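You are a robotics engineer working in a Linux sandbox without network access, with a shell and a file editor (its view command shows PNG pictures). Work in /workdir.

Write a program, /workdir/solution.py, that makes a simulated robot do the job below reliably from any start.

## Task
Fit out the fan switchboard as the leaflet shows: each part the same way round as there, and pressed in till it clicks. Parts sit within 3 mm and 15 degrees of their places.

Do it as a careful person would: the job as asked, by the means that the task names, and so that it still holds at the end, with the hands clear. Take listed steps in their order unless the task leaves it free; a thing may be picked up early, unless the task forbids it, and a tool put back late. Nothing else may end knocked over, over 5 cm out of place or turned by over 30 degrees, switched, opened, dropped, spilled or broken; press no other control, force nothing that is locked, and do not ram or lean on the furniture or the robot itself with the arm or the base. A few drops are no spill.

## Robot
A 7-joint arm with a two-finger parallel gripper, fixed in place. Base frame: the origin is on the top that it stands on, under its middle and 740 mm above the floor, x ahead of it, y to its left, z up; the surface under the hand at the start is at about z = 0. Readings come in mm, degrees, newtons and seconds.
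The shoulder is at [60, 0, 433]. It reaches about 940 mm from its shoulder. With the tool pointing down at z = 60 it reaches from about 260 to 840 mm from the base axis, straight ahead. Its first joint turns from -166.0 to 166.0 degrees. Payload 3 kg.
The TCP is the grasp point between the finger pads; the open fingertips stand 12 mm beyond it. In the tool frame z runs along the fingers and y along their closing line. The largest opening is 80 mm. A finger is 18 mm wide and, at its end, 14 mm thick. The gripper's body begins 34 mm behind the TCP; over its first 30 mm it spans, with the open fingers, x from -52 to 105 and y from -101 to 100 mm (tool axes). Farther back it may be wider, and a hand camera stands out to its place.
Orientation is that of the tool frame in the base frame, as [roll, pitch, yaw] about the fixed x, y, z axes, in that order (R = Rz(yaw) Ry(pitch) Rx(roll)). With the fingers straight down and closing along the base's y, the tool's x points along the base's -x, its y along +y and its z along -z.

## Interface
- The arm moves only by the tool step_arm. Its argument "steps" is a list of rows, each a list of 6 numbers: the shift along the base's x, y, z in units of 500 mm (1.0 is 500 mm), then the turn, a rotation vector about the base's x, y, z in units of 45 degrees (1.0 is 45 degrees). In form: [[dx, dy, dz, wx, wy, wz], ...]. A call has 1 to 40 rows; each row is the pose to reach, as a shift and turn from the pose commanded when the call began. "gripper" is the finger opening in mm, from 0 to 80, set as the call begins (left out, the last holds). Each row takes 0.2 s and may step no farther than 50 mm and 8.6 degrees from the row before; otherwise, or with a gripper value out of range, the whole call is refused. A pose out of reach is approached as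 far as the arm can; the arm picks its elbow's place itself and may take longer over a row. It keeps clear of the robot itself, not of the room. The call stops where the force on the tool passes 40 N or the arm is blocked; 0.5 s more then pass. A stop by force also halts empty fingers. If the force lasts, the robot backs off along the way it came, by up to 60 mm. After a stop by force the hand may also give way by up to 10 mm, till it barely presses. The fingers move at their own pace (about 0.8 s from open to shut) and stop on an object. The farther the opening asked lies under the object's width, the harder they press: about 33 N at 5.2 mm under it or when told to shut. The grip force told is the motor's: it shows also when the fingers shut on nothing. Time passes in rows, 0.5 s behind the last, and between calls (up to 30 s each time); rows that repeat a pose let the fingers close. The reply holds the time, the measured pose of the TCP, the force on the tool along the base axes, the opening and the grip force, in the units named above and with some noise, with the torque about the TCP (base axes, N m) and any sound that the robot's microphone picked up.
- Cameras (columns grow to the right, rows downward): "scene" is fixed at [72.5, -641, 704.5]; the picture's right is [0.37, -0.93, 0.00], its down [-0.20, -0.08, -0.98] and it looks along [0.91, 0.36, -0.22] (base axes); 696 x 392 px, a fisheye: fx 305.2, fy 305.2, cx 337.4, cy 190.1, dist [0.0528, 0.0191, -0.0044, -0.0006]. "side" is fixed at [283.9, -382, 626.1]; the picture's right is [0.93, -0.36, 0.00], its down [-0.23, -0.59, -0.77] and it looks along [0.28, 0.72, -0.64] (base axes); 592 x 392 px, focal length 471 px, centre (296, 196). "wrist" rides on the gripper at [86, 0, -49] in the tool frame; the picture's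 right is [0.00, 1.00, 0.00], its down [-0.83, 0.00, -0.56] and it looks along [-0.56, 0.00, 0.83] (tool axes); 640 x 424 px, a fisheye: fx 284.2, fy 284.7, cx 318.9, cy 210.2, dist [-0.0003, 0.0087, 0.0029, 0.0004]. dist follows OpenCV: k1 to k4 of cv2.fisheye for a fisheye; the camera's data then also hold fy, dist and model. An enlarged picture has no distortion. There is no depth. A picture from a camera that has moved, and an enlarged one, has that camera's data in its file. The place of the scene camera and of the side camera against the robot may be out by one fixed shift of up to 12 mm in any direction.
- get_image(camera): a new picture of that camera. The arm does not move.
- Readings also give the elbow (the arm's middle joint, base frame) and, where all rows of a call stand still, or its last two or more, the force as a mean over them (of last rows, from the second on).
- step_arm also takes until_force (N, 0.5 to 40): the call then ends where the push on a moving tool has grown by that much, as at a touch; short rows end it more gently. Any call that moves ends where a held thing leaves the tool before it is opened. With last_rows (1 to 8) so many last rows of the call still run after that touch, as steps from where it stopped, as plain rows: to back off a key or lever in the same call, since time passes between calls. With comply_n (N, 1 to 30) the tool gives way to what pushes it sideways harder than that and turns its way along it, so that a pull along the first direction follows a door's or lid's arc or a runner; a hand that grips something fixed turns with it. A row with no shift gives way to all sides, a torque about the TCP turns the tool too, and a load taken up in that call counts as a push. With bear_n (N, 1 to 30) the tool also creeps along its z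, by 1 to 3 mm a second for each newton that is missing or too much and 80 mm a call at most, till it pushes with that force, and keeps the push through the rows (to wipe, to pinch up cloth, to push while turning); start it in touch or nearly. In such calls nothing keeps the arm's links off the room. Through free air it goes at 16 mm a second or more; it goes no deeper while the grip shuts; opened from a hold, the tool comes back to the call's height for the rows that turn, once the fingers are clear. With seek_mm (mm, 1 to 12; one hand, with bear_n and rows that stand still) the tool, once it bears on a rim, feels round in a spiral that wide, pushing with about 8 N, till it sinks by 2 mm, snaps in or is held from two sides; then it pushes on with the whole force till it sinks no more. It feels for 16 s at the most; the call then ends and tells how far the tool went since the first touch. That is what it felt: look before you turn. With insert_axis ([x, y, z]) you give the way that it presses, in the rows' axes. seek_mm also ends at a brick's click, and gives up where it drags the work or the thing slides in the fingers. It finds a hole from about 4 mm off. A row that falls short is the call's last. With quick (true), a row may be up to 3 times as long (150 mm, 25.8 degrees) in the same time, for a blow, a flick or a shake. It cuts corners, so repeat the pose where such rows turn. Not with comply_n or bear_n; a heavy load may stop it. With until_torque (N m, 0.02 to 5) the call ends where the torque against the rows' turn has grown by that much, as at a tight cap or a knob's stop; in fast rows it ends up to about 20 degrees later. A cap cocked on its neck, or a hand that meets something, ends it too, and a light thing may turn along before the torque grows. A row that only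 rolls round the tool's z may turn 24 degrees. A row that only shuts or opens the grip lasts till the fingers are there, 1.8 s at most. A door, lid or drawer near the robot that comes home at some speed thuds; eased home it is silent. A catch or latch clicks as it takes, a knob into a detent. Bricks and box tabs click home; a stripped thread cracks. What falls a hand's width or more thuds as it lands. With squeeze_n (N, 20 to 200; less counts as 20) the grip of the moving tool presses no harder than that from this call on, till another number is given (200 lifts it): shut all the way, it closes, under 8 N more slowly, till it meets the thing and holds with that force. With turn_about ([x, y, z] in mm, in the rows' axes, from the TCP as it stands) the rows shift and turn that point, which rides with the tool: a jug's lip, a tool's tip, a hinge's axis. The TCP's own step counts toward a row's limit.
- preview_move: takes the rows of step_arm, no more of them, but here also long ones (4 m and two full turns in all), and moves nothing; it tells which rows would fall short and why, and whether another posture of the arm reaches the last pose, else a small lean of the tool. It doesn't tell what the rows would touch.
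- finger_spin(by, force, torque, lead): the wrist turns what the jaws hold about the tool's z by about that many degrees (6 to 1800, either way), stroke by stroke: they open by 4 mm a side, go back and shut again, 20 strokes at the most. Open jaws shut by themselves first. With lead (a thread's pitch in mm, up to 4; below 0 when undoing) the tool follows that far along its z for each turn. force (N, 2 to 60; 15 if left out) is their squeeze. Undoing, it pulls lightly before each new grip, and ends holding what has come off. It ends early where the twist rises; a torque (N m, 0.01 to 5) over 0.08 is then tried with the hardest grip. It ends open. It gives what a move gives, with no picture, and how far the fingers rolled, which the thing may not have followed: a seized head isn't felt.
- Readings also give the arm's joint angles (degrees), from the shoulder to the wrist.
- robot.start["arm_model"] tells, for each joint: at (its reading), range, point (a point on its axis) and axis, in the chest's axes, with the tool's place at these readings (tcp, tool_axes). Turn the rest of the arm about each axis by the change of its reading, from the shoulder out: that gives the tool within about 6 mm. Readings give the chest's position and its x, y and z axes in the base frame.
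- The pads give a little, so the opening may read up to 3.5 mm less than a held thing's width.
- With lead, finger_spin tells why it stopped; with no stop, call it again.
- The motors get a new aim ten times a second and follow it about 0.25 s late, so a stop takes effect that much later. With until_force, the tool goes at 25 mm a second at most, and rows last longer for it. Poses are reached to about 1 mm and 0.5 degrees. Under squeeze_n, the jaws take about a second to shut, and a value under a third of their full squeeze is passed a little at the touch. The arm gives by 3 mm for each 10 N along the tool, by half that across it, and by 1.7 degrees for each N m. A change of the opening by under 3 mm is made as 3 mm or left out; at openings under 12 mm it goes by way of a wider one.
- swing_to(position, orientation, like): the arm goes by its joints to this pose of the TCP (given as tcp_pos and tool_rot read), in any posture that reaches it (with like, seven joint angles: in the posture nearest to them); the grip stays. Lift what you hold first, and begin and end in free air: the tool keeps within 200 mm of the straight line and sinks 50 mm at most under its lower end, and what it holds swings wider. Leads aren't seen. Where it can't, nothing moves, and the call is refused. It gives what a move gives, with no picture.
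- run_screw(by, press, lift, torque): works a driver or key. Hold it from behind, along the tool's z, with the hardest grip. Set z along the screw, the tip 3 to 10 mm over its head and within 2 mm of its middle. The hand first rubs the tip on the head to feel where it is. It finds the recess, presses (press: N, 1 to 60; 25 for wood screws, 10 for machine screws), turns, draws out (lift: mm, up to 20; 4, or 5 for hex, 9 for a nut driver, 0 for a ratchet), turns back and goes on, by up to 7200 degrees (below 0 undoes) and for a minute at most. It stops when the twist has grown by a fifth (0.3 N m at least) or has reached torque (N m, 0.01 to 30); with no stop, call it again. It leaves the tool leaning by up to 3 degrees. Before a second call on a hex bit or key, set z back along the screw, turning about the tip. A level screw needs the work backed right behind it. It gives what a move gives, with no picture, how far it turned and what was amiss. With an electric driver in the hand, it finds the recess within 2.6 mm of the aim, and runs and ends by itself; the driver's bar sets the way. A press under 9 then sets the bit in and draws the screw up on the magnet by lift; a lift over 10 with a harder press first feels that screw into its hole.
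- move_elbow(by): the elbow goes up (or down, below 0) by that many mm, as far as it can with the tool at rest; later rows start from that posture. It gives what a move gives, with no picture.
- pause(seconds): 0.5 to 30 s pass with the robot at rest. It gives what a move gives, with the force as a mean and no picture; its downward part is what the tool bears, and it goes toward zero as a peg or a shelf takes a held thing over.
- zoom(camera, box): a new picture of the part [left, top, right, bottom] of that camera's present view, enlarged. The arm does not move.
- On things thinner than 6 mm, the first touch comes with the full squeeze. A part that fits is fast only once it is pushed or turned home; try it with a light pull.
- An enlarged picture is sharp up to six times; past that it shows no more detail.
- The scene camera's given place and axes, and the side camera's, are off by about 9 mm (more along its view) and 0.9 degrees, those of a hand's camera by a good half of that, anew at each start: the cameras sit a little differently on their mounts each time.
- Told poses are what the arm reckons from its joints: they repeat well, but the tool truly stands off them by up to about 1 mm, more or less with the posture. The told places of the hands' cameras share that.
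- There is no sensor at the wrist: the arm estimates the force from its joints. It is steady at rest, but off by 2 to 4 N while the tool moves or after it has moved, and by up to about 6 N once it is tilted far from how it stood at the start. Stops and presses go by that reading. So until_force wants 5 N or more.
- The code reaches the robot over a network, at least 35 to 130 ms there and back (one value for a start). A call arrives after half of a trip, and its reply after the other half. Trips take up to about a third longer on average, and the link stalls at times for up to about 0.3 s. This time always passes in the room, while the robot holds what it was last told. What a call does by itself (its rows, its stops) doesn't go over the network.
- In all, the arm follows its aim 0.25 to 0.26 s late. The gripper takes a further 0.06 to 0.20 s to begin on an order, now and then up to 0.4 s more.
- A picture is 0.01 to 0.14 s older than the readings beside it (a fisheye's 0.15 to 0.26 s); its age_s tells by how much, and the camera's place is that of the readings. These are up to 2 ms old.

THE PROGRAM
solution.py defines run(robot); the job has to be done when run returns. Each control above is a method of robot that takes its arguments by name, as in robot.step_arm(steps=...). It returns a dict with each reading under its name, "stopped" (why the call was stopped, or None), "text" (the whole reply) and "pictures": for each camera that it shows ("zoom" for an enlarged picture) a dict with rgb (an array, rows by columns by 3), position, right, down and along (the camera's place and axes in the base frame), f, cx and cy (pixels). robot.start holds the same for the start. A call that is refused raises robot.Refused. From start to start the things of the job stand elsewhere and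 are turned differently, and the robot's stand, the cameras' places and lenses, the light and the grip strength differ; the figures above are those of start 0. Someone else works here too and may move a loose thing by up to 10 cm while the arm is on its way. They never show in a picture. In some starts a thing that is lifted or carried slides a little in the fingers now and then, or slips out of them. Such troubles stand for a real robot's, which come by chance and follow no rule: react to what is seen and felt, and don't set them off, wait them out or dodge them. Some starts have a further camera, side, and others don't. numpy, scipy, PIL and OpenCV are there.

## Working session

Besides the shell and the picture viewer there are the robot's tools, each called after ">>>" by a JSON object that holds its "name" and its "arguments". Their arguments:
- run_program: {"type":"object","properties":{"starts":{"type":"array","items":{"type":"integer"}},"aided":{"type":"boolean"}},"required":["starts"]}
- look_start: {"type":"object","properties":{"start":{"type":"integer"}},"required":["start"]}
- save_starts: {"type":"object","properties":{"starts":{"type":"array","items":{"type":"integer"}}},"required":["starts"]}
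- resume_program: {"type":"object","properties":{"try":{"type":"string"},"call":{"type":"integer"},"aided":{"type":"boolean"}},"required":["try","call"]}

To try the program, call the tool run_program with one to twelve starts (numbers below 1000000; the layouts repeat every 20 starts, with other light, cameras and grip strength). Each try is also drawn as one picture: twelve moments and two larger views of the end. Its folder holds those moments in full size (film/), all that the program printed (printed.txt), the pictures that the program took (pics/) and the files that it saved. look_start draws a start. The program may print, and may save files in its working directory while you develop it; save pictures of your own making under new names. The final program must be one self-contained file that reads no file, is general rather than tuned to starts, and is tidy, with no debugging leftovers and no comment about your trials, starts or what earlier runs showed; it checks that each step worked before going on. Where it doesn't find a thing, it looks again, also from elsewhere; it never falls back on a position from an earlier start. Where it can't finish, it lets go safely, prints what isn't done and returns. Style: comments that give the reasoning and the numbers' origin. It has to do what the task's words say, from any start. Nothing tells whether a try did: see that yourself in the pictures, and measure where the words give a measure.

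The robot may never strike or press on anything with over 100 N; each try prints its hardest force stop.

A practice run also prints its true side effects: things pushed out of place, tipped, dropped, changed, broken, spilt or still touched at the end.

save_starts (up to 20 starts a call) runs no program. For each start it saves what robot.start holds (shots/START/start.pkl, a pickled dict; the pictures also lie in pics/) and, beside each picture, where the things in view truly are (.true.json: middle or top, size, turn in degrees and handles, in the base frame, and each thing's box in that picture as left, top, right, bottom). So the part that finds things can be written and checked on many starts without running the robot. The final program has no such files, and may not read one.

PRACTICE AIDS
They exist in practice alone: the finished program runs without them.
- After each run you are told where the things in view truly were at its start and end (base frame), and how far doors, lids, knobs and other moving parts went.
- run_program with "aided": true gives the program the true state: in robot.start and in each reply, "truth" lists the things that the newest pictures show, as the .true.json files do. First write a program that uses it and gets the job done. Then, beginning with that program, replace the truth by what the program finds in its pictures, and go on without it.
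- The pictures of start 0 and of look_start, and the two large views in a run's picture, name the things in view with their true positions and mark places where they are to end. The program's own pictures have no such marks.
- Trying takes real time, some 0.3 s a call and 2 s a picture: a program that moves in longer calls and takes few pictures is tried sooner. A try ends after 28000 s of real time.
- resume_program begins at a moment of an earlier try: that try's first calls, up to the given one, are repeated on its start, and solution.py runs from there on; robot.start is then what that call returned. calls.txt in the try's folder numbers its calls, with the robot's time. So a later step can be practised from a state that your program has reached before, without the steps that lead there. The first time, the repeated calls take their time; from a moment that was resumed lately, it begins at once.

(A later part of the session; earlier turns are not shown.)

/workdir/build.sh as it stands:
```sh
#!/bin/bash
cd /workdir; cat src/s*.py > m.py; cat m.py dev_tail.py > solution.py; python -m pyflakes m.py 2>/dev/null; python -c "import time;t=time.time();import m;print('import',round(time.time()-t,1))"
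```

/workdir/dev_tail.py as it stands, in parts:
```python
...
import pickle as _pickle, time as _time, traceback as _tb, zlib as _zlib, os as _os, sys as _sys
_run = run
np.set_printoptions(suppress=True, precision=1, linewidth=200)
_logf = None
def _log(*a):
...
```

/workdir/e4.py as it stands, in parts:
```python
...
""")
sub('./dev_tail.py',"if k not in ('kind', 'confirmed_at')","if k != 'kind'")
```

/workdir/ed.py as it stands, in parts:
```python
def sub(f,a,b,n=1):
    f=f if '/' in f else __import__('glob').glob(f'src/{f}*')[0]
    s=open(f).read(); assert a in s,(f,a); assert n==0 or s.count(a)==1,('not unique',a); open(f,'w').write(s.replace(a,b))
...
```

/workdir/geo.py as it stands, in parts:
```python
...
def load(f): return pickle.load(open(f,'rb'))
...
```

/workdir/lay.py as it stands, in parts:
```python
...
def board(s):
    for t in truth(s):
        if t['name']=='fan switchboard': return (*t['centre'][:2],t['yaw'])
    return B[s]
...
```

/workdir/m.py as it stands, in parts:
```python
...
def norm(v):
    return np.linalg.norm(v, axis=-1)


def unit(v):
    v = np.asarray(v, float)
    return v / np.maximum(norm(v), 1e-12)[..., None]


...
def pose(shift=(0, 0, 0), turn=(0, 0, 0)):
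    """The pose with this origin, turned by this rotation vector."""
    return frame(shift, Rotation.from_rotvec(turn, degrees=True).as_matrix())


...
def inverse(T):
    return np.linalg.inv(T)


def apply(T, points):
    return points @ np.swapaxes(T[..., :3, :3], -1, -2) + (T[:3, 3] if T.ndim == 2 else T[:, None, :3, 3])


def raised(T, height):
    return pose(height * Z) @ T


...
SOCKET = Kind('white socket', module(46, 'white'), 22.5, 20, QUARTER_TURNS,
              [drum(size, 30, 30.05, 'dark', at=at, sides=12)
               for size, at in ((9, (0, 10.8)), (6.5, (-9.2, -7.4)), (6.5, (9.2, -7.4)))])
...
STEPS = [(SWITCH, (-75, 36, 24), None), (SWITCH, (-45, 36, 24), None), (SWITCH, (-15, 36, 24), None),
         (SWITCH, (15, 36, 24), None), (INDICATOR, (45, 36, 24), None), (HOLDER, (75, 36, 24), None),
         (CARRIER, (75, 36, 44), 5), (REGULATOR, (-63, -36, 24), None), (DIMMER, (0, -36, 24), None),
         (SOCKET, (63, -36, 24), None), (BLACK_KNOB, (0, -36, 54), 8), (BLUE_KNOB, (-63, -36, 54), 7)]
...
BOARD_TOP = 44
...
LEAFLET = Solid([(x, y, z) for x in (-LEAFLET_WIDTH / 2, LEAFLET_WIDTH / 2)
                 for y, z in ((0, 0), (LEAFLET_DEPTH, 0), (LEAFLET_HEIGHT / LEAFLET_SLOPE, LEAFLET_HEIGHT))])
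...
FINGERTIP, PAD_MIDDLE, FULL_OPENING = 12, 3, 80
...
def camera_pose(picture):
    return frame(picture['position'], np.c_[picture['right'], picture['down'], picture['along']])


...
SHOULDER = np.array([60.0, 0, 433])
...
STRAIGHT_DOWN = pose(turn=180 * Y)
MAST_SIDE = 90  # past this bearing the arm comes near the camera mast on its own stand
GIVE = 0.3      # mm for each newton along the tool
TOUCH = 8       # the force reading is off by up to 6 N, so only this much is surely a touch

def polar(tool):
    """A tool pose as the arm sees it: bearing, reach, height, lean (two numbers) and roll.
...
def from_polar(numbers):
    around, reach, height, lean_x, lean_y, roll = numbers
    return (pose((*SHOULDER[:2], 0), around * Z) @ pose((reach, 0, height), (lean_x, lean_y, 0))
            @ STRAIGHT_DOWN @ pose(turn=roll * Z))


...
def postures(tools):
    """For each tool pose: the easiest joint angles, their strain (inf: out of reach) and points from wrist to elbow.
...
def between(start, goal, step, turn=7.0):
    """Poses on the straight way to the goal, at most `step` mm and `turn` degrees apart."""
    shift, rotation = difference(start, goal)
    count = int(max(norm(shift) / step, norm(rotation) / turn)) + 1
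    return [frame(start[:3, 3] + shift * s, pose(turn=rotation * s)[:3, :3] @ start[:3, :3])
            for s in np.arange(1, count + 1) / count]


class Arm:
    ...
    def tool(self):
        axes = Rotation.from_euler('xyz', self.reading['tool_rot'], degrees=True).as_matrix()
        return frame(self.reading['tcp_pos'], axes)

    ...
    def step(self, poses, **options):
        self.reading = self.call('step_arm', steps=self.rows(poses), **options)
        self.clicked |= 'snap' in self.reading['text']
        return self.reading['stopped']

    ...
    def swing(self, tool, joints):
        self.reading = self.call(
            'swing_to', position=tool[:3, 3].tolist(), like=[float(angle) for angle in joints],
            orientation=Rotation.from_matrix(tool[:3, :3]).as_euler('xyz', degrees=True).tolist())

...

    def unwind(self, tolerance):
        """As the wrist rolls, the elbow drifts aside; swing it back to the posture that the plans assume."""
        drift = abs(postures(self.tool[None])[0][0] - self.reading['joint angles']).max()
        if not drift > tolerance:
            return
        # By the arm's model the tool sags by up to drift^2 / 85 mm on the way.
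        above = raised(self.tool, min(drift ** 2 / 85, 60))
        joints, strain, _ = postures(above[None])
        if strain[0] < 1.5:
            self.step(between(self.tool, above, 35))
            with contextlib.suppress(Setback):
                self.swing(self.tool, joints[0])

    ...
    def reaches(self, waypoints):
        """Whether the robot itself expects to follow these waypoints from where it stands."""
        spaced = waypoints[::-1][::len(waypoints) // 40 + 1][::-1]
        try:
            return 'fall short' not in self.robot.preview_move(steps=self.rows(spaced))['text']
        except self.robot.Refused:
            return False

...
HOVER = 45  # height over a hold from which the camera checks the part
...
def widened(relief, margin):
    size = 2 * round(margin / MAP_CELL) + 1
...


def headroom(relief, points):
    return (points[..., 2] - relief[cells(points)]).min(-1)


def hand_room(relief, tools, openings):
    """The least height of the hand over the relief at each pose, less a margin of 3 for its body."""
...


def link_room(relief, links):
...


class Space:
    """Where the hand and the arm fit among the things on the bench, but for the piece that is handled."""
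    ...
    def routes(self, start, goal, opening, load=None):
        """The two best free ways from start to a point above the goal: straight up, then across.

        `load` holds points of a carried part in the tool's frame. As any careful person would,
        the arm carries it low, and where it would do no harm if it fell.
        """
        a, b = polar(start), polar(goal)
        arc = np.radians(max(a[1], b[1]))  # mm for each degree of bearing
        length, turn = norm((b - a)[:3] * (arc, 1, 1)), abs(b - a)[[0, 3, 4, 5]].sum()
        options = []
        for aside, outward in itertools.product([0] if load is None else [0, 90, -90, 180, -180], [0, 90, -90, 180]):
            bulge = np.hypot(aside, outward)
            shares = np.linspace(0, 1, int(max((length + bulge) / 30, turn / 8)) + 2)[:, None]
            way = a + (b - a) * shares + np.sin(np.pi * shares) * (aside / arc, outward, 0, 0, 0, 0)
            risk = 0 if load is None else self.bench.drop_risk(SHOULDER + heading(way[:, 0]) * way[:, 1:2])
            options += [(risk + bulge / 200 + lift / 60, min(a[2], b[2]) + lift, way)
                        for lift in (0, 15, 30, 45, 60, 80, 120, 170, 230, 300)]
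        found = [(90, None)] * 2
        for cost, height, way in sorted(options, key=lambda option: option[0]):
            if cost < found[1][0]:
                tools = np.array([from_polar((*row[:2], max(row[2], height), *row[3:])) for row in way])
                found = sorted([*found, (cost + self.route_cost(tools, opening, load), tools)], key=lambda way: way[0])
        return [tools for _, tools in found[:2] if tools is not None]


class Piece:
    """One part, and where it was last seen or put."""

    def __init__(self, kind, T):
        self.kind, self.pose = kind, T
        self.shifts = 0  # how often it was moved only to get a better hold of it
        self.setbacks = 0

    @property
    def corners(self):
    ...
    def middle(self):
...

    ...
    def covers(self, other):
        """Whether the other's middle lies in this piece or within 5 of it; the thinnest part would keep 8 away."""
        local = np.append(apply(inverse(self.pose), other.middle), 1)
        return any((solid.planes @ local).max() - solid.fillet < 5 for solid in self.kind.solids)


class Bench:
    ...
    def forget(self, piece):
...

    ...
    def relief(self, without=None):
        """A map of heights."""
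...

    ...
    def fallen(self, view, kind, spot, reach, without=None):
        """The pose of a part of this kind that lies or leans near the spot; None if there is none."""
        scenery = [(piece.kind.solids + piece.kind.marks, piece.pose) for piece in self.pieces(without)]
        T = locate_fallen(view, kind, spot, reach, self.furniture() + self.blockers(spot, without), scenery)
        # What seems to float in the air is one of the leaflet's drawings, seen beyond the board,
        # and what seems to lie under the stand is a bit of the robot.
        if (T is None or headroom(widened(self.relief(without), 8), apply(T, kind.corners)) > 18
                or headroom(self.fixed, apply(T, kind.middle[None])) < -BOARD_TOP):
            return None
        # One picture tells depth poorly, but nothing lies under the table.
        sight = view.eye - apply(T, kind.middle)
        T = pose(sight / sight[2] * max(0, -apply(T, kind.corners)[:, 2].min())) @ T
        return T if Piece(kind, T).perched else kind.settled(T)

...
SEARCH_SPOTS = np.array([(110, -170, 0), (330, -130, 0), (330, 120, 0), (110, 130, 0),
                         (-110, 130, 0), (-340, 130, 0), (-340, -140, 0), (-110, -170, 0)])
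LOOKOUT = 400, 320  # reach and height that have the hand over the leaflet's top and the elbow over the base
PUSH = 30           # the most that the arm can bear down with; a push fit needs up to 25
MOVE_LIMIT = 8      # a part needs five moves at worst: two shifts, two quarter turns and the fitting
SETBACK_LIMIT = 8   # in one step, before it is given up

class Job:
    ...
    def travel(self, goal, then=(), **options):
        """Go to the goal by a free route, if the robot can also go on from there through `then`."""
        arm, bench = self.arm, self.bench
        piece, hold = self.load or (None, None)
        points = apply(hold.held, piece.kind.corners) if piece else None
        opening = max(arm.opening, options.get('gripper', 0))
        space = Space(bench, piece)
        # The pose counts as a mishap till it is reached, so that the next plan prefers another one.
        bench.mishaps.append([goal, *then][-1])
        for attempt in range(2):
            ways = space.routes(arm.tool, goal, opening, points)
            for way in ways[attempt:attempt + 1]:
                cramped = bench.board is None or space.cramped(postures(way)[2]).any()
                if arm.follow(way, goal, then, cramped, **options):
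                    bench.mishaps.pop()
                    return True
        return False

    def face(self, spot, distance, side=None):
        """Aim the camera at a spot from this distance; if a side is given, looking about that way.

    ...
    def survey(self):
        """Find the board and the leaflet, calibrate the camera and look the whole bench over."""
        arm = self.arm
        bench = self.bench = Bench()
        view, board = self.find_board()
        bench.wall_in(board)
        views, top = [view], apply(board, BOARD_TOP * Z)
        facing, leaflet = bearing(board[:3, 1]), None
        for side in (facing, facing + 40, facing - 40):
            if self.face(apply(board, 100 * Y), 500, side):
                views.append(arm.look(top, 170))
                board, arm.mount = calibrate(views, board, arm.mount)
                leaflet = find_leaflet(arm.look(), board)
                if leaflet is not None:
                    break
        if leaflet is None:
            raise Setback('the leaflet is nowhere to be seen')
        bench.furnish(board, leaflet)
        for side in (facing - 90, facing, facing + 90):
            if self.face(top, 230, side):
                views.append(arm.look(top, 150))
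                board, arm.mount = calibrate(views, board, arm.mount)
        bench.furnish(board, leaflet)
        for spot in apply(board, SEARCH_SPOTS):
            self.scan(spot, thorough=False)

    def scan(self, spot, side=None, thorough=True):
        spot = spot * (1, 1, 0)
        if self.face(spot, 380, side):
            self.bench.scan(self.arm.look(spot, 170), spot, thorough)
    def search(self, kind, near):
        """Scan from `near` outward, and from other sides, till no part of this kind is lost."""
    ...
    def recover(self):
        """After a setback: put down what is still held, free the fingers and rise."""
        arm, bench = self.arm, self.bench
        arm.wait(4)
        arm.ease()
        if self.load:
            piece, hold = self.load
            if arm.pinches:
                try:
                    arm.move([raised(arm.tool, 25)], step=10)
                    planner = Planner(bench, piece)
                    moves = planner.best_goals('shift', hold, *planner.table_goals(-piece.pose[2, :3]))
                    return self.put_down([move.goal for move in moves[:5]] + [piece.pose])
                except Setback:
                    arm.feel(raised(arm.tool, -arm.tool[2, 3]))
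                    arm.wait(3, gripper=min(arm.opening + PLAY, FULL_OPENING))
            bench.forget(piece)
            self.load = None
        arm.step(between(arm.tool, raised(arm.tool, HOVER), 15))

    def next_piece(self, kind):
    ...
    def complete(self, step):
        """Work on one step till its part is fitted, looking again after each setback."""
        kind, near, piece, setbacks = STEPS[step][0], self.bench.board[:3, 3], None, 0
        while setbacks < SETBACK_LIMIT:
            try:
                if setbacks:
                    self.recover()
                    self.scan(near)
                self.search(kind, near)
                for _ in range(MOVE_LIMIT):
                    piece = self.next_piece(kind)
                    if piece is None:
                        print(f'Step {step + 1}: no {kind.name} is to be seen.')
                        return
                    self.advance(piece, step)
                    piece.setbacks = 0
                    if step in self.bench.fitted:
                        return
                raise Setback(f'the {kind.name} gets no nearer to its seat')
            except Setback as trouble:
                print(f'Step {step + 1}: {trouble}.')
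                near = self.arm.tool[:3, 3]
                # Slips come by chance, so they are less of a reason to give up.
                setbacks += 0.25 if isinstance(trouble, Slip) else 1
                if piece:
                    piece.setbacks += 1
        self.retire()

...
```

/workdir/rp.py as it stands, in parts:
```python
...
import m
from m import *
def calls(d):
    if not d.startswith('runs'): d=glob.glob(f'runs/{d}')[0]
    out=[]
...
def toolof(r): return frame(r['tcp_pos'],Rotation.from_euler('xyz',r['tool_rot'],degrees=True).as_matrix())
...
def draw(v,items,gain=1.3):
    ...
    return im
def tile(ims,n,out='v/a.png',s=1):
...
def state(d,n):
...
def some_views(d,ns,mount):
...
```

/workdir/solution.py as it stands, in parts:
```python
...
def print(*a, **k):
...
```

```bash
cd /workdir; cat src/s6_plan.py; sed -n 1,135p src/s2_models.py
```

```text
# ---------------------------------------------------------------- planning a hold

PLAY, TIGHT_PLAY = 14, 8  # how much wider than the part the fingers open
TIP_CLEARANCE = 3         # of the fingertips over the table
FINGER_CORNERS = hand_solids(0)[0].corners * (1, 0, 1)


class Hold:
    """A way to take a piece: the tool's pose, the width between the pads, and how awkward it is.

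    To make room, the hand may edge to one side (1 or -1): it stands up to 10 off the part and leans by 6,
    which dips one finger by 5. As the fingers close, they draw the part to their middle.
    """

    def __init__(self, piece, tool, width, cost, side):
        off = abs(side) * np.clip((FULL_OPENING - TIGHT_PLAY - width) / 2, 0, 10)
        tool = raised(tool, 5 * abs(side))
        self.tool, self.width, self.cost = tool @ pose(side * off * Y, side * 6 * X), width, cost + 1.5 * abs(side)
        self.opening, self.least_opening = (min(width + 2 * off + play, FULL_OPENING) for play in (PLAY, TIGHT_PLAY))
        self.held = inverse(tool) @ piece.pose  # the part in the tool's frame
        # Taken across its corners, a part swivels till a flat side lies on each pad.
        self.swivelled = np.ptp(piece.corners @ heading(bearing(tool[:3, 1]) + np.arange(-45, 46, 3)).T, axis=0).min()


class Move:
    """Taking a piece with a hold and bringing it to `goal`: its seat, or a spot on the table."""

    def __init__(self, purpose, hold, goal, cost):
        self.purpose, self.hold, self.goal, self.cost = purpose, hold, goal, cost


def hold_on(piece, corners, closing, tilt, next_floor=None):
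    """Close along this level direction, leaning by `tilt` about it, on the outermost of these points of the part.

    The hand is drawn back till its fingertips clear the lowest of them, and also `next_floor`: the
    plane (downward normal, height), in the part's frame, on which the part is to be put.
    """
    line = heading(closing)
    along = corners @ line
    middle = (corners[along > along.max() - 1.5].mean(0) + corners[along < along.min() + 1.5].mean(0)) / 2
    middle += line * ((along.max() + along.min()) / 2 - middle @ line)
    tool = pose(middle, (closing - 90) * Z) @ STRAIGHT_DOWN @ pose(turn=tilt * Y) @ pose(-PAD_MIDDLE * Z)
    floors = [(Z, corners[:, 2].min())]
    if next_floor:
        up = piece.pose[:3, :3] @ -next_floor[0]
        floors.append((up, up @ piece.pose[:3, 3] + next_floor[1]))
    for up, level in floors:
        tool = pose(up * max(0, level + TIP_CLEARANCE - (apply(tool, FINGER_CORNERS) @ up).min())) @ tool
    return tool, np.ptp(along)


class Planner:
    """Chooses the next move for one piece among the things as they stand now."""

    def __init__(self, bench, piece, avoid=None):
        self.bench, self.piece = bench, piece
        self.rate = Space(bench, piece).rate
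        self.spots = bench.free_spots(piece, avoid)

    def holds(self, piece, closings, tilts, next_floor=None, points=None, sides=(0,)):
        """The feasible holds, the best first. `closings` pairs each closing direction with a cost."""
        points = piece.corners if points is None else points
        holds = [Hold(piece, *hold_on(piece, points, closing, tilt, next_floor), cost + (tilt / 60) ** 2, side)
                 for closing, cost in closings for tilt in tilts for side in sides]
        holds = [hold for hold in holds if hold.width + TIGHT_PLAY < FULL_OPENING]
        if not holds:
            return []
        tools = np.array([hold.tool for hold in holds])
        roomy = self.rate(tools, [hold.opening for hold in holds])
        narrow = self.rate(tools, [hold.least_opening for hold in holds]) + 1.5
        for hold, with_play, without in zip(holds, roomy, narrow):
            if without < with_play:
                hold.opening = hold.least_opening
            hold.cost += min(with_play, without)
        return sorted((hold for hold in holds if np.isfinite(hold.cost)), key=lambda hold: hold.cost)

    def best_goals(self, purpose, hold, goals, costs):
        """Moves that bring the hold to each goal that the hand can get at, the best first."""
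        tools = np.reshape(goals, (-1, 4, 4)) @ inverse(hold.held)
        costs = hold.cost + costs + self.rate(tools, hold.width + TIGHT_PLAY + 2) if goals else []
        return [Move(purpose, hold, goals[k], costs[k]) for k in np.argsort(costs) if np.isfinite(costs[k])]

    def table_goals(self, down, step=30):
        goals = [(self.piece.kind.resting(down, spot, bearing(spot - SHOULDER) + yaw), cost)
                 for spot, cost in self.spots for yaw in range(0, 360, step)]
        return [goal for goal, _ in goals], np.array([cost for _, cost in goals])

    def fittings(self, piece, seat):
        """From above onto an upright part, and straight down into the seat."""
        if not piece.upright:
            return []
        kind, ahead = piece.kind, bearing(piece.pose[:3, 1])
        closings = ([(ahead + turn, 0) for turn in range(0, 360, 30)] if kind.round else
                    [(ahead, 0), (ahead + 180, 0), (ahead + 90, 2), (ahead - 90, 2)])
        goals = [seat @ pose(turn=turn * Z) for turn in ([0] if kind.marks else kind.turns[::10 if kind.round else 1])]
        # The camera sees the seat best, and the wrist is easiest, with little roll.
        return [move for hold in self.holds(piece, closings, [0], (-Z, kind.grip - TIP_CLEARANCE))
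                for move in self.best_goals('fit', hold, goals, np.array(
                    [abs(polar(goal @ inverse(hold.held))[5]) / 300 for goal in goals]))[:1]]

    def turning_holds(self, piece):
        """Holds that can tip the part a quarter turn toward upright, each with the way it then rests.

        The hand leans one way to take the part and the other way to put it down. It can lean about
        50 degrees with the camera on top and 35 with the camera below, just enough for that.
        """
        kind, axes = piece.kind, piece.pose[:3, :3]
        if piece.upright or piece.perched:
            return []
        down = -axes[2]
        # Let go with a lean, the part drops into its new position by itself: on its foot it
        # topples back only past 20 degrees, and on a side or an end only past 35.
        if down[2] < 0.5:
            rests, leans = [-Z], (0, 4, 8)
        elif kind.round:
            rests, leans = [heading(way) for way in (0, 90, 180, 270)], (0, 4, 8)
        else:
            rests, leans = [rest * (s, s, 1) for rest in kind.downs[1:3] for s in (1, -1)], (0, 7, 14, 21)
        found = []
        for rest in rests:
            hinge = bearing(axes @ np.cross(down, rest))
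            tilts = [tilt for tilt in np.arange(-55, 56, 2.5) if abs(tilt) > norm(tipping(down, rest)) - 65]
            for hold in self.holds(piece, [(hinge, 0), (hinge + 180, 0)], tilts, (rest, -(kind.corners @ rest).max())):
                options = []
                for lean in leans:
                    released = pose(turn=lean * unit(tipping(rest, down)))[:3, :3] @ rest
                    tool = kind.resting(released, np.zeros(3), 0) @ inverse(hold.held)
                    spare = min(apply(T, BODY_SKIN)[:, 2].min() for T in (tool, hold.tool))
                    if spare > 4.5 and apply(tool, FINGER_CORNERS)[:, 2].min() > 1:
                        tilt = norm(tipping(tool[:3, 2], -Z))
                        cost = 1.3 * lean / leans[-1] + (12 - spare).clip(0) / 5 + (tilt / 60) ** 2
                        options.append((cost, lean, released))
                if options:
                    cost, _, released = min(options)
                    hold.cost += cost
                    found.append((hold, released))
        return sorted(found, key=lambda entry: entry[0].cost)

    def turnings(self):
        return [move for hold, down in self.turning_holds(self.piece)[:8]
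                for move in self.best_goals('turn', hold, *self.table_goals(down))[:6]]

    def shifting_holds(self):
        """Any hold will do, even a slanting one across the part's corners where the arm barely reaches."""
        piece = self.piece
        level = [(bearing(axis), cost) for axis, cost in zip(piece.pose[:3, :3].T, (0.3, 0, 1.2)) if abs(axis[2]) < 0.3]
        square = [(way + half, cost) for way, cost in level for half in HALF_TURNS]
        if piece.kind.round and abs(piece.pose[2, 2]) > 0.9:
            square = [(way, 0) for way in range(0, 360, 20)]
        slanting = [(way, 1.5 + min(cost + abs(wrap(way - other)) / 15 for other, cost in square))
                    for way in square[0][0] + np.arange(0, 360, 7.5)]
        holds = self.holds(piece, square, range(-50, 51, 5))
        for good_enough, sides in ((2.5, [0]), (5, [1, -1])):
            if not holds or holds[0].cost > good_enough:
                holds += self.holds(piece, slanting, range(-45, 46, 3), sides=sides)
                holds.sort(key=lambda hold: hold.cost)
        return holds

    def lifting_holds(self):
        """Holds on as much of a perched part as the fingers can get at, best where its sides face the pads."""
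        piece, holds = self.piece, []
        ways = np.arange(0, 360, 7.5)
        local = abs(heading(ways) @ piece.pose[:3, :3])
        facing = np.maximum(norm(local[:, :2]), local[:, 2]) if piece.kind.round else (local * (1, 1, 0.97)).max(1)
        costs = np.degrees(np.arccos(facing.clip(0, 1))) / 12
        points = apply(piece.pose, skin(piece.kind.solids, 3))
        bottom, top = points[:, 2].min(), points[:, 2].max()
        for level in np.arange(bottom, top - 7, 3):
            closings = [(way, cost + 25 / (top - level)) for way, cost in zip(ways, costs) if cost < costs.min() + 2]
            holds += self.holds(piece, closings, (-20, 0, 20), points=points[points[:, 2] >= level])
        for hold in holds:
            hold.swivelled = min(hold.width, np.ptp(piece.kind.solids[0].corners, axis=0).min())
        return sorted(holds, key=lambda hold: hold.cost)

    def shifts(self, seat=None):
        """Carry the part, lying as it does, to a spot where the next move is easy."""
        piece = self.piece
        holds = self.lifting_holds() if piece.perched else self.shifting_holds()
        goals, costs = self.table_goals(-piece.pose[2, :3])
        moves = sorted((move for hold in holds[:4] for move in self.best_goals('shift', hold, goals, costs)[:10]),
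                       key=lambda move: move.cost)
        if seat is None:
            return moves
        outlook = {}
        for move in moves:
            if id(move.goal) not in outlook:
                there = Piece(piece.kind, piece.kind.settled(move.goal))
                following = self.fittings(there, seat) + [hold for hold, _ in self.turning_holds(there)]
                outlook[id(move.goal)] = min([option.cost for option in following] + [6])
            move.cost += 1.5 + 2 * piece.shifts + outlook[id(move.goal)]
        return moves

    def moves(self, seat):
        """All moves that bring the piece nearer to its seat, the best first."""
        moves = self.fittings(self.piece, seat) + self.turnings()
        if min([move.cost for move in moves] + [np.inf]) > (2.5 if self.piece.upright else 5):
            moves += self.shifts(seat)
        return sorted(moves, key=lambda move: move.cost)


# ---------------------------------------------------------------- the things
# Sizes are measured on close-up pictures. A part's frame has its origin in the
# middle of its foot, z toward its face, and x and y as the board's when fitted.

class Kind:
    """The shape of a part, and how it is held and told apart from its turned twins.

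    grip: the fingertips stay above this height, to clear the seat even if the part slides up in the push
    depth: how far it slides in, or on, till it is home
    turns: turns about z that leave the outline the same
    marks: painted patches that show which way round it is
    """

    def __init__(self, name, solids, grip, depth, turns, marks=()):
        self.name, self.solids, self.marks = name, solids, list(marks)
        self.grip, self.depth, self.turns = grip, depth, list(turns)
        self.round = len(self.turns) > 4
        self.corners = np.vstack([solid.corners for solid in solids])
        self.middle = np.average([solid.corners.mean(0) for solid in solids], 0, [s.volume for s in solids])
        self.radius = norm(self.corners - self.middle).max()
        # The ways it can lie, each as the direction that then points down: upright
        # first, then on a side, on an end and on its face.
        planes = ConvexHull(self.corners).equations
        self.downs = []
        for down in (-Z, X, Y, Z + 0.2 * X, Z + 0.2 * Y):
            for _ in range(5):
                rate = planes[:, :3] @ down
                way = -(planes[:, :3] @ self.middle + planes[:, 3]) / np.maximum(rate, 1e-6)
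                down = planes[np.argmin(way), :3]
            if all(down @ other < 0.98 and not (self.round and abs(down[2] - other[2]) < 0.1)
                   for other in self.downs):
                self.downs.append(down)

    def flipped(self, T):
        return T @ pose(self.middle, 180 * X) @ pose(-self.middle)

    def twins(self, T):
        """The poses with the same outline as T. A part on its face has no twin: what stands out there tilts it."""
        return [T @ pose(turn=turn * Z) for turn in (self.turns if T[2, 2] > -0.5 else [0])]

    def twin(self, T, like):
        """Of the poses that have the same outline as T, the one nearest to `like`."""
        if self.round and T[:3, 2] @ like[:3, 2] < -0.5:
            T = self.flipped(T)
        return min(self.twins(T), key=lambda twin: norm(difference(like, twin)[1]))

    def resting(self, down, spot, yaw):
        """The pose in which it lies with `down` downward and its middle over the spot."""
        T = pose(turn=yaw * Z) @ pose(turn=tipping(down, -Z))
        T[:3, 3] = spot - np.append(apply(T, self.middle)[:2], apply(T, self.corners)[:, 2].min())
        return T

    def settled(self, T):
        """The pose that it drops into when it is let go on the table, nearly at rest."""
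        downs = [pose(turn=turn * Z)[:3, :3] @ down for down in self.downs for turn in self.turns]
        down = min((T[:3, :3] @ down for down in downs), key=lambda down: down[2])
        foot = apply(T, self.middle) * (1, 1, 0)
        T = pose(foot, tipping(down, -Z)) @ pose(-foot) @ T
        return raised(T, -apply(T, self.corners)[:, 2].min())


def module(width, colour, fillet=0.8):
    """A dark body that goes into the board, under a flange that stays on top."""
    return [plug(width - 4, 39, 20, 1.5, 3, 'dark'), block(width, 45, 20, 30, colour, fillet)]


def patch(corners, height, colour):
    return Solid([(x, y, height + dz) for x, y in corners for dz in (0, 0.05)], colour)


SHAFT = drum(6, 30, 40, 'metal', 0.5, sides=12)
ROCKER = Solid([(x, y, z) for x in (-8, 8) for y, z in ((-16.6, 30), (-16.6, 30.3), (15.8, 35), (16.5, 30))], 'white')
HALF_TURNS, QUARTER_TURNS, ANY_TURN = range(0, 360, 180), range(0, 360, 90), range(0, 360, 3)

SWITCH = Kind('white switch', module(23, 'white') + [ROCKER], 22.5, 20, HALF_TURNS,
              [block(16, 4, 30, 30.05, 'red', at=(0, -19.5))])
INDICATOR = Kind('red indicator', module(23, 'red') + [block(13.7, 26, 30, 34, 'red', 1.0)], 22.5, 20, HALF_TURNS)
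HOLDER = Kind('ivory fuse holder', module(23, 'ivory', 0.3) + [block(12.7, 26.6, 30, 30.05, 'pocket')],
              22.5, 20, HALF_TURNS)
CARRIER = Kind('green fuse carrier', [plug(12, 26, 10, 1.2, 2.5, 'brass'), block(16, 32, 10, 26, 'green', 1.5)],
               14, 10, HALF_TURNS)
REGULATOR = Kind('cream fan regulator', module(46, 'ivory') + [SHAFT], 22.5, 20, QUARTER_TURNS,
                 [patch([(-3.6, 21.7), (3.6, 21.7), (0, 16)], 30, 'red')])
DIMMER = Kind('grey dimmer', module(23, 'grey') + [SHAFT], 22.5, 20, HALF_TURNS)
SOCKET = Kind('white socket', module(46, 'white'), 22.5, 20, QUARTER_TURNS,
              [drum(size, 30, 30.05, 'dark', at=at, sides=12)
               for size, at in ((9, (0, 10.8)), (6.5, (-9.2, -7.4)), (6.5, (9.2, -7.4)))])
BLACK_KNOB = Kind('black dimmer knob', [drum(18, 0, 16, 'dark', 1.0)], 6, 10, ANY_TURN)
BLUE_KNOB = Kind('blue regulator knob', [drum(29, 0, 16, 'blue', 1.0)], 6, 10, ANY_TURN,
                 [block(3, 13.5, 16.55, 16.6, 'white', at=(0, 6.75))])

# The leaflet's steps in their order, with the place of each part's foot in the board's
# frame: origin on the table under its middle, x to the right as in the leaflet, y toward
# the row of switches. The last entry is the step whose part carries this one.
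STEPS = [(SWITCH, (-75, 36, 24), None), (SWITCH, (-45, 36, 24), None), (SWITCH, (-15, 36, 24), None),
         (SWITCH, (15, 36, 24), None), (INDICATOR, (45, 36, 24), None), (HOLDER, (75, 36, 24), None),
         (CARRIER, (75, 36, 44), 5), (REGULATOR, (-63, -36, 24), None), (DIMMER, (0, -36, 24), None),
         (SOCKET, (63, -36, 24), None), (BLACK_KNOB, (0, -36, 54), 8), (BLUE_KNOB, (-63, -36, 54), 7)]
KINDS = list(dict.fromkeys(kind for kind, _, _ in STEPS))

BOARD_TOP = 44
BOX = block(220, 160, 0, BOARD_TOP, 'wood')
CLEATS = [block(256, 122, 0, 11), block(182, 196, 0, 11)]
# The sharp lines on the board's top: its rim and its holes, each 0.6 wider than the body it takes.
BOARD_LINES = [block(216, 156, BOARD_TOP - 0.05, BOARD_TOP)] + [
    block(np.ptp(kind.solids[0].corners[:, 0]) + 0.6, 39.6, BOARD_TOP, BOARD_TOP + 0.05, at=place[:2])
    for kind, place, base in STEPS if base is None]

# The leaflet leans back at 60 degrees on a prop; its frame's origin is the middle of its front edge.
LEAFLET_WIDTH, LEAFLET_DEPTH, LEAFLET_HEIGHT, LEAFLET_SLOPE = 420, 193, 265, np.tan(np.radians(60))
LEAFLET = Solid([(x, y, z) for x in (-LEAFLET_WIDTH / 2, LEAFLET_WIDTH / 2)
                 for y, z in ((0, 0), (LEAFLET_DEPTH, 0), (LEAFLET_HEIGHT / LEAFLET_SLOPE, LEAFLET_HEIGHT))])

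# In the base frame: the plate that the robot stands on, the pedestal under it and the robot's column.
STAND = [block(345, 347, 68, 100, at=(-22.5, 48.5)), drum(250, 0, 68, sides=12), drum(210, 100, 480, sides=12)]


def hand_solids(opening):
    """The fingers and what stands behind them, in the tool's frame."""
    fingers = [Solid([(a * half_width, side * (opening / 2 + out), z) for a in (-1, 1)
                      for half_width, thickness, z in ((6.5, 12, 12), (9, 14, 9.5), (10.5, 26, -34))
                      for out in (0, thickness)]) for side in (-1, 1)]
    return fingers + HAND_BODY


HAND_BODY = [
    Solid([(a * x, b * 101, z) for a in (-1, 1) for b in (-1, 1)
           for x, z in ((18, -34), (21, -45), (27, -90), (31, -100))]),
    block(24, 25, -86, -49, at=(-40, 0)),
    Solid([(x, y, z) for y in (-15, 15)
           for x, z in ((96, -55), (111, -75), (91, -88), (75, -68), (25, -80), (25, -95))]),
    drum(90, -160, -100, sides=12)]
FINGERTIP, PAD_MIDDLE, FULL_OPENING = 12, 3, 80
```

```bash
cd /workdir; cp m.py solution.py; md5sum solution.py; cat > e63.py <<'E'
from rp import *
import pickle
b,mount=state('045_start6105',72)
C=[]
with open('runs/045_start6105/calls.pkl','rb') as f:
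    for n in range(92): C.append(pickle.load(f))
cam=inverse(toolof(C[0][2]))@camera_pose(C[0][2]['pictures']['wrist'])
last=[r for nm,k,r in C[:45] if isinstance(r,dict) and 'tcp_pos' in r][-1]
T0=toolof(last); print(polar(T0))
space=Space(b); spot=np.array([158,11,0.])
sides = np.arange(0, 360, 15)
for distance in (380,):
    tools = np.array([pose(turn=way * Z) @ STRAIGHT_DOWN for way in sides])
    aim = apply(cam, distance * Z)
    tools[:, :3, 3] = spot - tools[:, :3, :3] @ aim
    sight = apply(tools, aim + np.linspace(0.25, 1, 20)[:, None] * (cam[:3, 3] - aim))
    _, cost, links = postures(tools)
    for k in range(24):
        print(sides[k],polar(tools[k]).round(),cost[k].round(1),headroom(space.wide,sight)[k].round(),hand_room(space.wide,tools,80)[k].round(),link_room(space.wide,links)[k].round(), len(space.routes(T0,tools[k],80)) if np.isfinite(cost[k]) else '')
V=some_views('045_start6105',[44,50,91],mount)
ims=[]
for n,v in V.items():
    ims.append(draw(v,[(SOCKET.solids,pose((185,38,0),-87*Z))] if n<90 else [(SOCKET.solids,[p for p in state('045_start6105',91)[0].loose if p.kind is SOCKET][0].pose)]))
tile(ims,3,s=.8)
E
python e63.py
```

```text
e8a93630a97c70e7ac61f9f084277d98  solution.py
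[  24.71  386.82  268.3    -0.09    0.21 -140.09]
0 [ 162.   35.  267.    0.    0. -198.] inf -401.0 -225.0 -81.0 
15 [-141.   36.  267.    0.    0. -156.] inf -401.0 -225.0 -81.0 
30 [-106.   57.  267.    0.    0. -136.] inf -401.0 -225.0 -81.0 
45 [ -86.   82.  267.    0.    0. -131.] inf -377.0 -225.0 -81.0 
60 [ -72.  107.  267.    0.    0. -132.] inf -21.0 -225.0 -61.0 
75 [ -61.  132.  267.    0.    0. -136.] inf -21.0 -189.0 -16.0 
90 [ -51.  155.  267.    0.    0. -141.] inf -21.0 -174.0 81.0 
105 [ -41.  175.  267.    0.    0. -146.] inf 79.0 155.0 319.0 
120 [ -32.  193.  267.    0.    0. -152.] inf 79.0 196.0 323.0 
135 [ -23.  207.  267.    0.    0. -158.] inf 79.0 216.0 291.0 
150 [ -14.  218.  267.    0.    0. -164.] inf 79.0 226.0 259.0 
165 [  -6.  225.  267.    0.    0. -171.] inf 33.0 226.0 208.0 
180 [   3.  229.  267.    0.    0. -177.] inf 33.0 216.0 162.0 
195 [  11.  229.  267.    0.    0. -184.] inf 33.0 226.0 146.0 
210 [  20.  225.  267.    0.    0. -190.] inf 33.0 255.0 236.0 
225 [  29.  217.  267.    0.    0. -196.] inf 33.0 224.0 272.0 
240 [  37.  205.  267.    0.    0. -203.] inf 33.0 196.0 299.0 
255 [  46.  190.  267.    0.    0. -209.] inf 33.0 155.0 299.0 
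270 [  55.  172.  267.    0.    0. -215.] inf -21.0 155.0 -16.0 
285 [  65.  151.  267.    0.    0. -220.] inf -21.0 -182.0 -61.0 
300 [  75.  128.  267.    0.    0. -225.] inf -21.0 -225.0 -81.0 
315 [ 87. 104. 267.   0.   0. 132.] inf -21.0 -225.0 -81.0 
330 [101.  78. 267.   0.   0. 131.] inf -389.0 -225.0 -81.0 
345 [ 122.   53.  267.    0.    0. -223.] inf -401.0 -225.0 -81.0 
```

View /workdir/v/a.png

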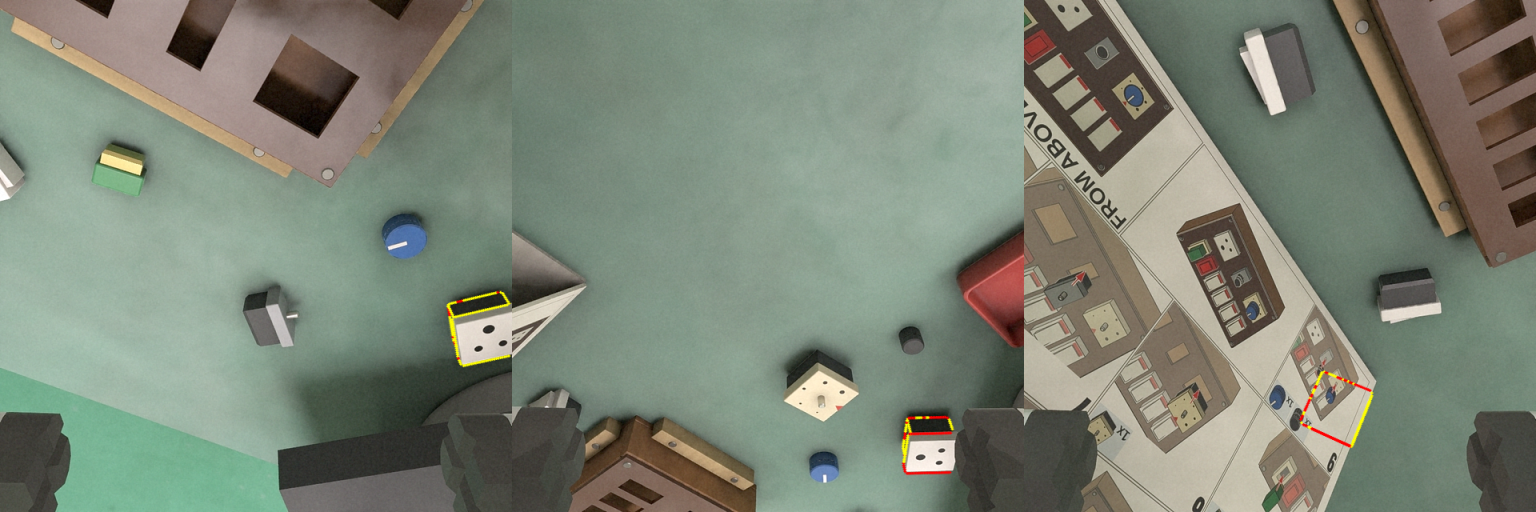

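```bash
cd /workdir; cat ed.py; grep -n "def locate_fallen" -A48 src/s3_vision.py; grep -n "FINGERTIP\|KINDS" src/*.py dev_tail.py rp.py
```

```text
def sub(f,a,b,n=1):
    f=f if '/' in f else __import__('glob').glob(f'src/{f}*')[0]
    s=open(f).read(); assert a in s,(f,a); assert n==0 or s.count(a)==1,('not unique',a); open(f,'w').write(s.replace(a,b))
def between(f,a,b,new):
    f=f if '/' in f else __import__('glob').glob(f'src/{f}*')[0]
    s=open(f).read(); i=s.index(a); j=s.index(b,i) if b else len(s); open(f,'w').write(s[:i]+new+s[j:])
358:def locate_fallen(view, kind, spot, reach, blockers, scenery):
359-    """The pose of a part that may lean any way, on a rim, in a hole or on other parts; None if it is not seen.
360-
361-    Its middle is sought at about the spot's height. `scenery` lists the known things round it, as (solids, pose).
362-    """
363-    # The first round only finds the place, since a part looks turned when seen from another angle.
364-    for reach in (reach, 15):
365-        area = Patch(view, spot, (reach + 50) / 64, blockers, ('table', 'wood'))
366-        for solids, T in scenery:
367-            area.expect(solids, T)
368-        if not any(area.shows(solid.colour, reach + kind.radius) for solid in kind.solids[:2]):
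369-            return None
370-        guesses = sorted((area.slide(kind.solids, pose(spot) @ T, reach) for T in leanings(kind)),
371-                         key=lambda guess: -guess[0])
372-        spot = apply(guesses[0][2], kind.middle)
373-    # The best guesses climb to their best colour match and are then judged by their edges as well.
374-    fits = []
375-    for guess in guesses[:12]:
376-        for step in (12, 6, 3):
377-            middle = apply(guess[2], kind.middle)
378-            turned = [pose(middle, step * axis) @ pose(-middle) @ guess[2] for axis in (X, -X, Y, -Y, Z, -Z)]
379-            guess = max([guess] + [area.slide(kind.solids, T, 5) for T in turned], key=lambda guess: guess[0])
380-        T = guess[2]
381-        for spread in ((1.5, 1.5, 20, 12, 12, 12), (3, 3, 20, 4, 4, 4)):
382-            middle = apply(T, kind.middle)
383-            sight = pose(middle, tipping(Z, unit(view.eye - middle)))
384-            T, support = fit_edges(view, kind.solids, T, spread, sight, blockers)
385-        score, share, _ = area.slide(kind.solids, T, 0)
386-        fits.append((score * support ** 2, share, support, T))
387-    _, share, support, T = max(fits, key=lambda fit: fit[0])
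388-    return T if share > 0.25 and support > 0.6 else None
389-
390-
391-def board_guesses(view):
392-    """Rough poses of brown boxes of the board's size, ahead of the robot and within its reach; the likeliest first."""
393-    grid = level_grid(BOARD_TOP * Z, 250, 8)
394-    brown = (misfit(view.shades(grid), 'wood') < 0.5) & view.sees(grid) & (norm(grid) < 840) & (grid[..., 0] > 0)
395-    density = cv2.blur(brown.astype(np.float32), (21, 21))
396-    guesses = []
397-    while density.max() > 0.3 and len(guesses) < 4:
398-        spot = grid[np.unravel_index(density.argmax(), density.shape)]
399-        density[norm(grid - spot) < 180] = 0
400-        area = Patch(view, spot, 4)
401-        guesses.append(max((area.slide([BOX], pose(spot - BOARD_TOP * Z, yaw * Z), 100) for yaw in range(0, 180, 5)),
402-                           key=lambda guess: guess[0]))
403-    return [T for _, share, T in sorted(guesses, key=lambda guess: -guess[0]) if share > 0.25]
404-
405-
406-def fit_board(view, guess):
src/s2_models.py:99:KINDS = list(dict.fromkeys(kind for kind, _, _ in STEPS))
src/s2_models.py:133:FINGERTIP, PAD_MIDDLE, FULL_OPENING = 12, 3, 80
dev_tail.py:69:    P = lambda p: (KINDS.index(p.kind), {k: v for k, v in p.__dict__.items() if k != 'kind'})
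dev_tail.py:73:        p = Piece(KINDS[e[0]], None); p.__dict__.update(e[1]); return p
rp.py:70:        p=Piece(KINDS[e[0]],None); p.__dict__.update(e[1]); return p
```

```bash
cd /workdir; cat > e64.py <<'E'
from ed import *
sub('s2','KINDS = list(dict.fromkeys(kind for kind, _, _ in STEPS))\n','')
sub('s2','FINGERTIP, PAD_MIDDLE, FULL_OPENING = 12, 3, 80','PAD_MIDDLE, FULL_OPENING = 3, 80')
sub('./dev_tail.py','_run = run\n','_run = run\nKINDS = list(dict.fromkeys(kind for kind, _, _ in STEPS))\n')
sub('./rp.py','from m import *\n','from m import *\nKINDS = list(dict.fromkeys(kind for kind, _, _ in STEPS))\n')

# ghosts in the leaflet
sub('s5','''        # What seems to float in the air is one of the leaflet's drawings, seen beyond the board,
        # and what seems to lie under the stand is a bit of the robot.
        if (T is None or headroom(widened(self.relief(without), 8), apply(T, kind.corners)) > 18
                or headroom(self.fixed, apply(T, kind.middle[None])) < -BOARD_TOP):
            return None
''','''        # What seems to float in the air or to stick in the leaflet is one of the leaflet's drawings,
        # and what seems to lie under the stand is a bit of the robot.
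        if (T is None or headroom(widened(self.relief(without), 8), apply(T, kind.corners)) > 18
                or encloses(LEAFLET, self.leaflet, apply(T, kind.middle))
                or headroom(self.fixed, apply(T, kind.middle[None])) < -BOARD_TOP):
            return None
''')
sub('s5','''        """Whether the other's middle lies in this piece or within 5 of it; the thinnest part would keep 8 away."""
        local = np.append(apply(inverse(self.pose), other.middle), 1)
        return any((solid.planes @ local).max() - solid.fillet < 5 for solid in self.kind.solids)
''','''        return any(encloses(solid, self.pose, other.middle) for solid in self.kind.solids)
''')
sub('s5','''class Piece:
''','''def encloses(solid, T, middle):
    """Whether a part's middle lies in the solid or within 5 of it; the thinnest part would keep 8 away."""
    return (solid.planes @ np.append(apply(inverse(T), middle), 1)).max() - solid.fillet < 5


class Piece:
''')

# routes: the rise counts too
sub('s5','''        options = []
        for aside, outward''','''        # Close to the robot the arm cannot rise straight up: its elbow folds no further and its wrist winds up.
        rises = np.arange(15, 400, 30)
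        barred = a[2] + rises[np.isinf(postures(np.array([raised(start, rise) for rise in rises]))[1])]
        options = []
        for aside, outward''')
sub('s5','''            options += [(risk + bulge / 200 + lift / 60, min(a[2], b[2]) + lift, way)
                        for lift in (0, 15, 30, 45, 60, 80, 120, 170, 230, 300)]
''','''            for lift in (0, 15, 30, 45, 60, 80, 120, 170, 230, 300):
                height = min(a[2], b[2]) + lift
                options.append((risk + bulge / 200 + lift / 60 + 20 * (barred < height).sum(), height, way))
''')

# scan spots that can be faced; sweep
sub('s7','''        for spot in apply(board, SEARCH_SPOTS):
            self.scan(spot, thorough=False)

    def scan(self, spot, side=None, thorough=True):
        spot = spot * (1, 1, 0)
''','''        self.sweep()

    def sweep(self):
        for spot in apply(self.bench.board, SEARCH_SPOTS):
            self.scan(spot, thorough=False)

    def scan(self, spot, side=None, thorough=True):
        # The hand cannot get over a spot any closer to the robot, but the picture reaches to the stand from there.
        offset = (spot - SHOULDER) * (1, 1, 0)
        spot = SHOULDER * (1, 1, 0) + unit(offset) * max(norm(offset), 220)
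''')
sub('s7','''                    self.scan(near)
                self.search(kind, near)
''','''                    self.scan(near)
                if 3 <= setbacks < 4:
                    # What keeps failing may only look like the part, while the real one was overlooked.
                    self.sweep()
                self.search(kind, near)
''')
sub('s7','''        arm.step(between(arm.tool, raised(arm.tool, HOVER), 15))
''','''        # At 120 the fingers are clear of anything on the table or the board.
        arm.step(between(arm.tool, raised(arm.tool, np.clip(120 - arm.tool[2, 3], 0, HOVER)), 15))
''')
sub('s7','''                    bench.mishaps.pop()
                    return True
        return False
''','''                    bench.mishaps.pop()
                    return True
        if not self.load:
            arm.break_out()
        return False
''')
sub('s4','''    def unwind(self, tolerance):
''','''    def break_out(self):
        """Close to the robot the wrist may wind into its stops, so that no straight move can begin.

        The arm then swings outward by its joints, if the hand is high enough to sink by 50 on the way.
        """
        around, reach, height, _, _, roll = polar(self.tool)
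        if reach < 320 and height > 110 and not self.reaches([raised(self.tool, 30)]):
            clear = from_polar((around, *LOOKOUT, 0, 0, np.clip(roll, -180, 90)))
            with contextlib.suppress(Setback):
                self.swing(clear, postures(clear[None])[0][0])

    def unwind(self, tolerance):
''')
sub('s7','LOOKOUT = 400, 320  # reach and height that have the hand over the leaflet\'s top and the elbow over the base\n','')
sub('s4','''MAST_SIDE = 90  # past this bearing the arm comes near the camera mast on its own stand
GIVE = 0.3      # mm for each newton along the tool
TOUCH = 8       # the force''','''LOOKOUT = 400, 320  # reach and height that have the hand over the leaflet's top and the elbow over the base
MAST_SIDE = 90      # past this bearing the arm comes near the camera mast on its own stand
GIVE = 0.3          # mm for each newton along the tool
TOUCH = 8           # the force''')
E
python e64.py && ./build.sh; awk 'length>120' m.py; cat > e65.py <<'E'
from rp import *
import pickle
b,mount=state('045_start6105',580)
space=Space(b)
for st in [(-10,243,160,0,0,115),(-10,243,114,0,0,116),(-10,235,55,0,0,117),(30,780,60,0,0,0),(0,260,60,0,0,0)]:
    start=from_polar(st)
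    rises=np.arange(15,400,30); print(st,postures(np.array([raised(start,r) for r in rises]))[1].round(1))
    for goal in [from_polar((0,370,267,0,0,-170)),from_polar((0,300,267,0,0,100)),from_polar((10,420,110,0,0,30))]:
        print('   ',[(polar(w[0])[2].round(),polar(w[len(w)//2])[:3].round()) for w in space.routes(start,goal,80)])
v=some_views('045_start6105',[91],mount)[91]
b,_=state('045_start6105',91)
g=[p for p in b.loose if p.kind is SOCKET][0]; b.forget(g)
print(encloses(LEAFLET,b.leaflet,g.middle), b.fallen(v,SOCKET,g.middle*(1,1,0)+20*Z,25))
E
python e65.py
```

```text
import 1.0
(-10, 243, 160, 0, 0, 115) [inf inf inf inf inf 5.  3.3 1.8 1.  0.3 0.1 0.1 0.1]
    [(np.float64(160.0), array([ -5., 488., 215.])), (np.float64(190.0), array([ -5., 488., 215.]))]
    [(np.float64(160.0), array([ -5., 452., 218.])), (np.float64(175.0), array([ -5., 452., 218.]))]
    [(np.float64(160.0), array([  0., 512., 135.])), (np.float64(160.0), array([  0., 512., 135.]))]
(-10, 243, 114, 0, 0, 116) [2.4 inf inf inf inf inf inf 4.2 2.4 1.4 0.7 0.2 0.1]
    [(np.float64(114.0), array([ -5., 397., 191.])), (np.float64(129.0), array([ -5., 397., 191.]))]
    [(np.float64(114.0), array([ -4., 363., 199.])), (np.float64(129.0), array([ -4., 363., 199.]))]
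    [(np.float64(114.0), array([  0., 332., 112.])), (np.float64(125.0), array([  0., 332., 125.]))]
(-10, 235, 55, 0, 0, 117) [2.7 3.1 2.7 inf inf inf inf inf inf 4.6 2.9 1.6 0.8]
    [(np.float64(55.0), array([ -5., 303., 161.])), (np.float64(70.0), array([ -5., 303., 161.]))]
    [(np.float64(55.0), array([ -5., 360., 171.])), (np.float64(70.0), array([ -5., 360., 171.]))]
    [(np.float64(55.0), array([  0., 418.,  82.])), (np.float64(70.0), array([  0., 418.,  82.]))]
(30, 780, 60, 0, 0, 0) [ 0.  0.  0.  0.  0.  0.  0.  0.  0.  0.  0.  0. inf]
    [(np.float64(60.0), array([ 15., 575., 164.])), (np.float64(75.0), array([ 15., 575., 164.]))]
    [(np.float64(60.0), array([ 14., 530., 168.])), (np.float64(75.0), array([ 14., 530., 168.]))]
    [(np.float64(60.0), array([ 20., 600.,  85.])), (np.float64(75.0), array([ 20., 600.,  85.]))]
(0, 260, 60, 0, 0, 0) [1.5 2.4 2.1 inf inf inf inf 5.9 4.3 2.6 1.5 0.8 0.2]
    [(np.float64(60.0), array([  0., 315., 164.])), (np.float64(60.0), array([  0., 405., 164.]))]
    [(np.float64(60.0), array([  0., 371., 171.])), (np.float64(75.0), array([  0., 371., 171.]))]
    [(np.float64(120.0), array([  6., 351., 120.])), (np.float64(105.0), array([  6., 351., 105.]))]
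True None
```

```bash
cd /workdir; echo /workdir/runs/045_start6105/ck_0580.z > resume.txt; sed -n 594,601p runs/045_start6105/calls.txt | cut -c1-140
```

```text
594 1070.9 s preview_move
595 1072.2 s step_arm
596 1073.6 s step_arm
597 1074.6 s step_arm
598 1076.5 s step_arm
599 1077.3 s preview_move
600 1078.0 s preview_move
601 1078.7 s preview_move
```

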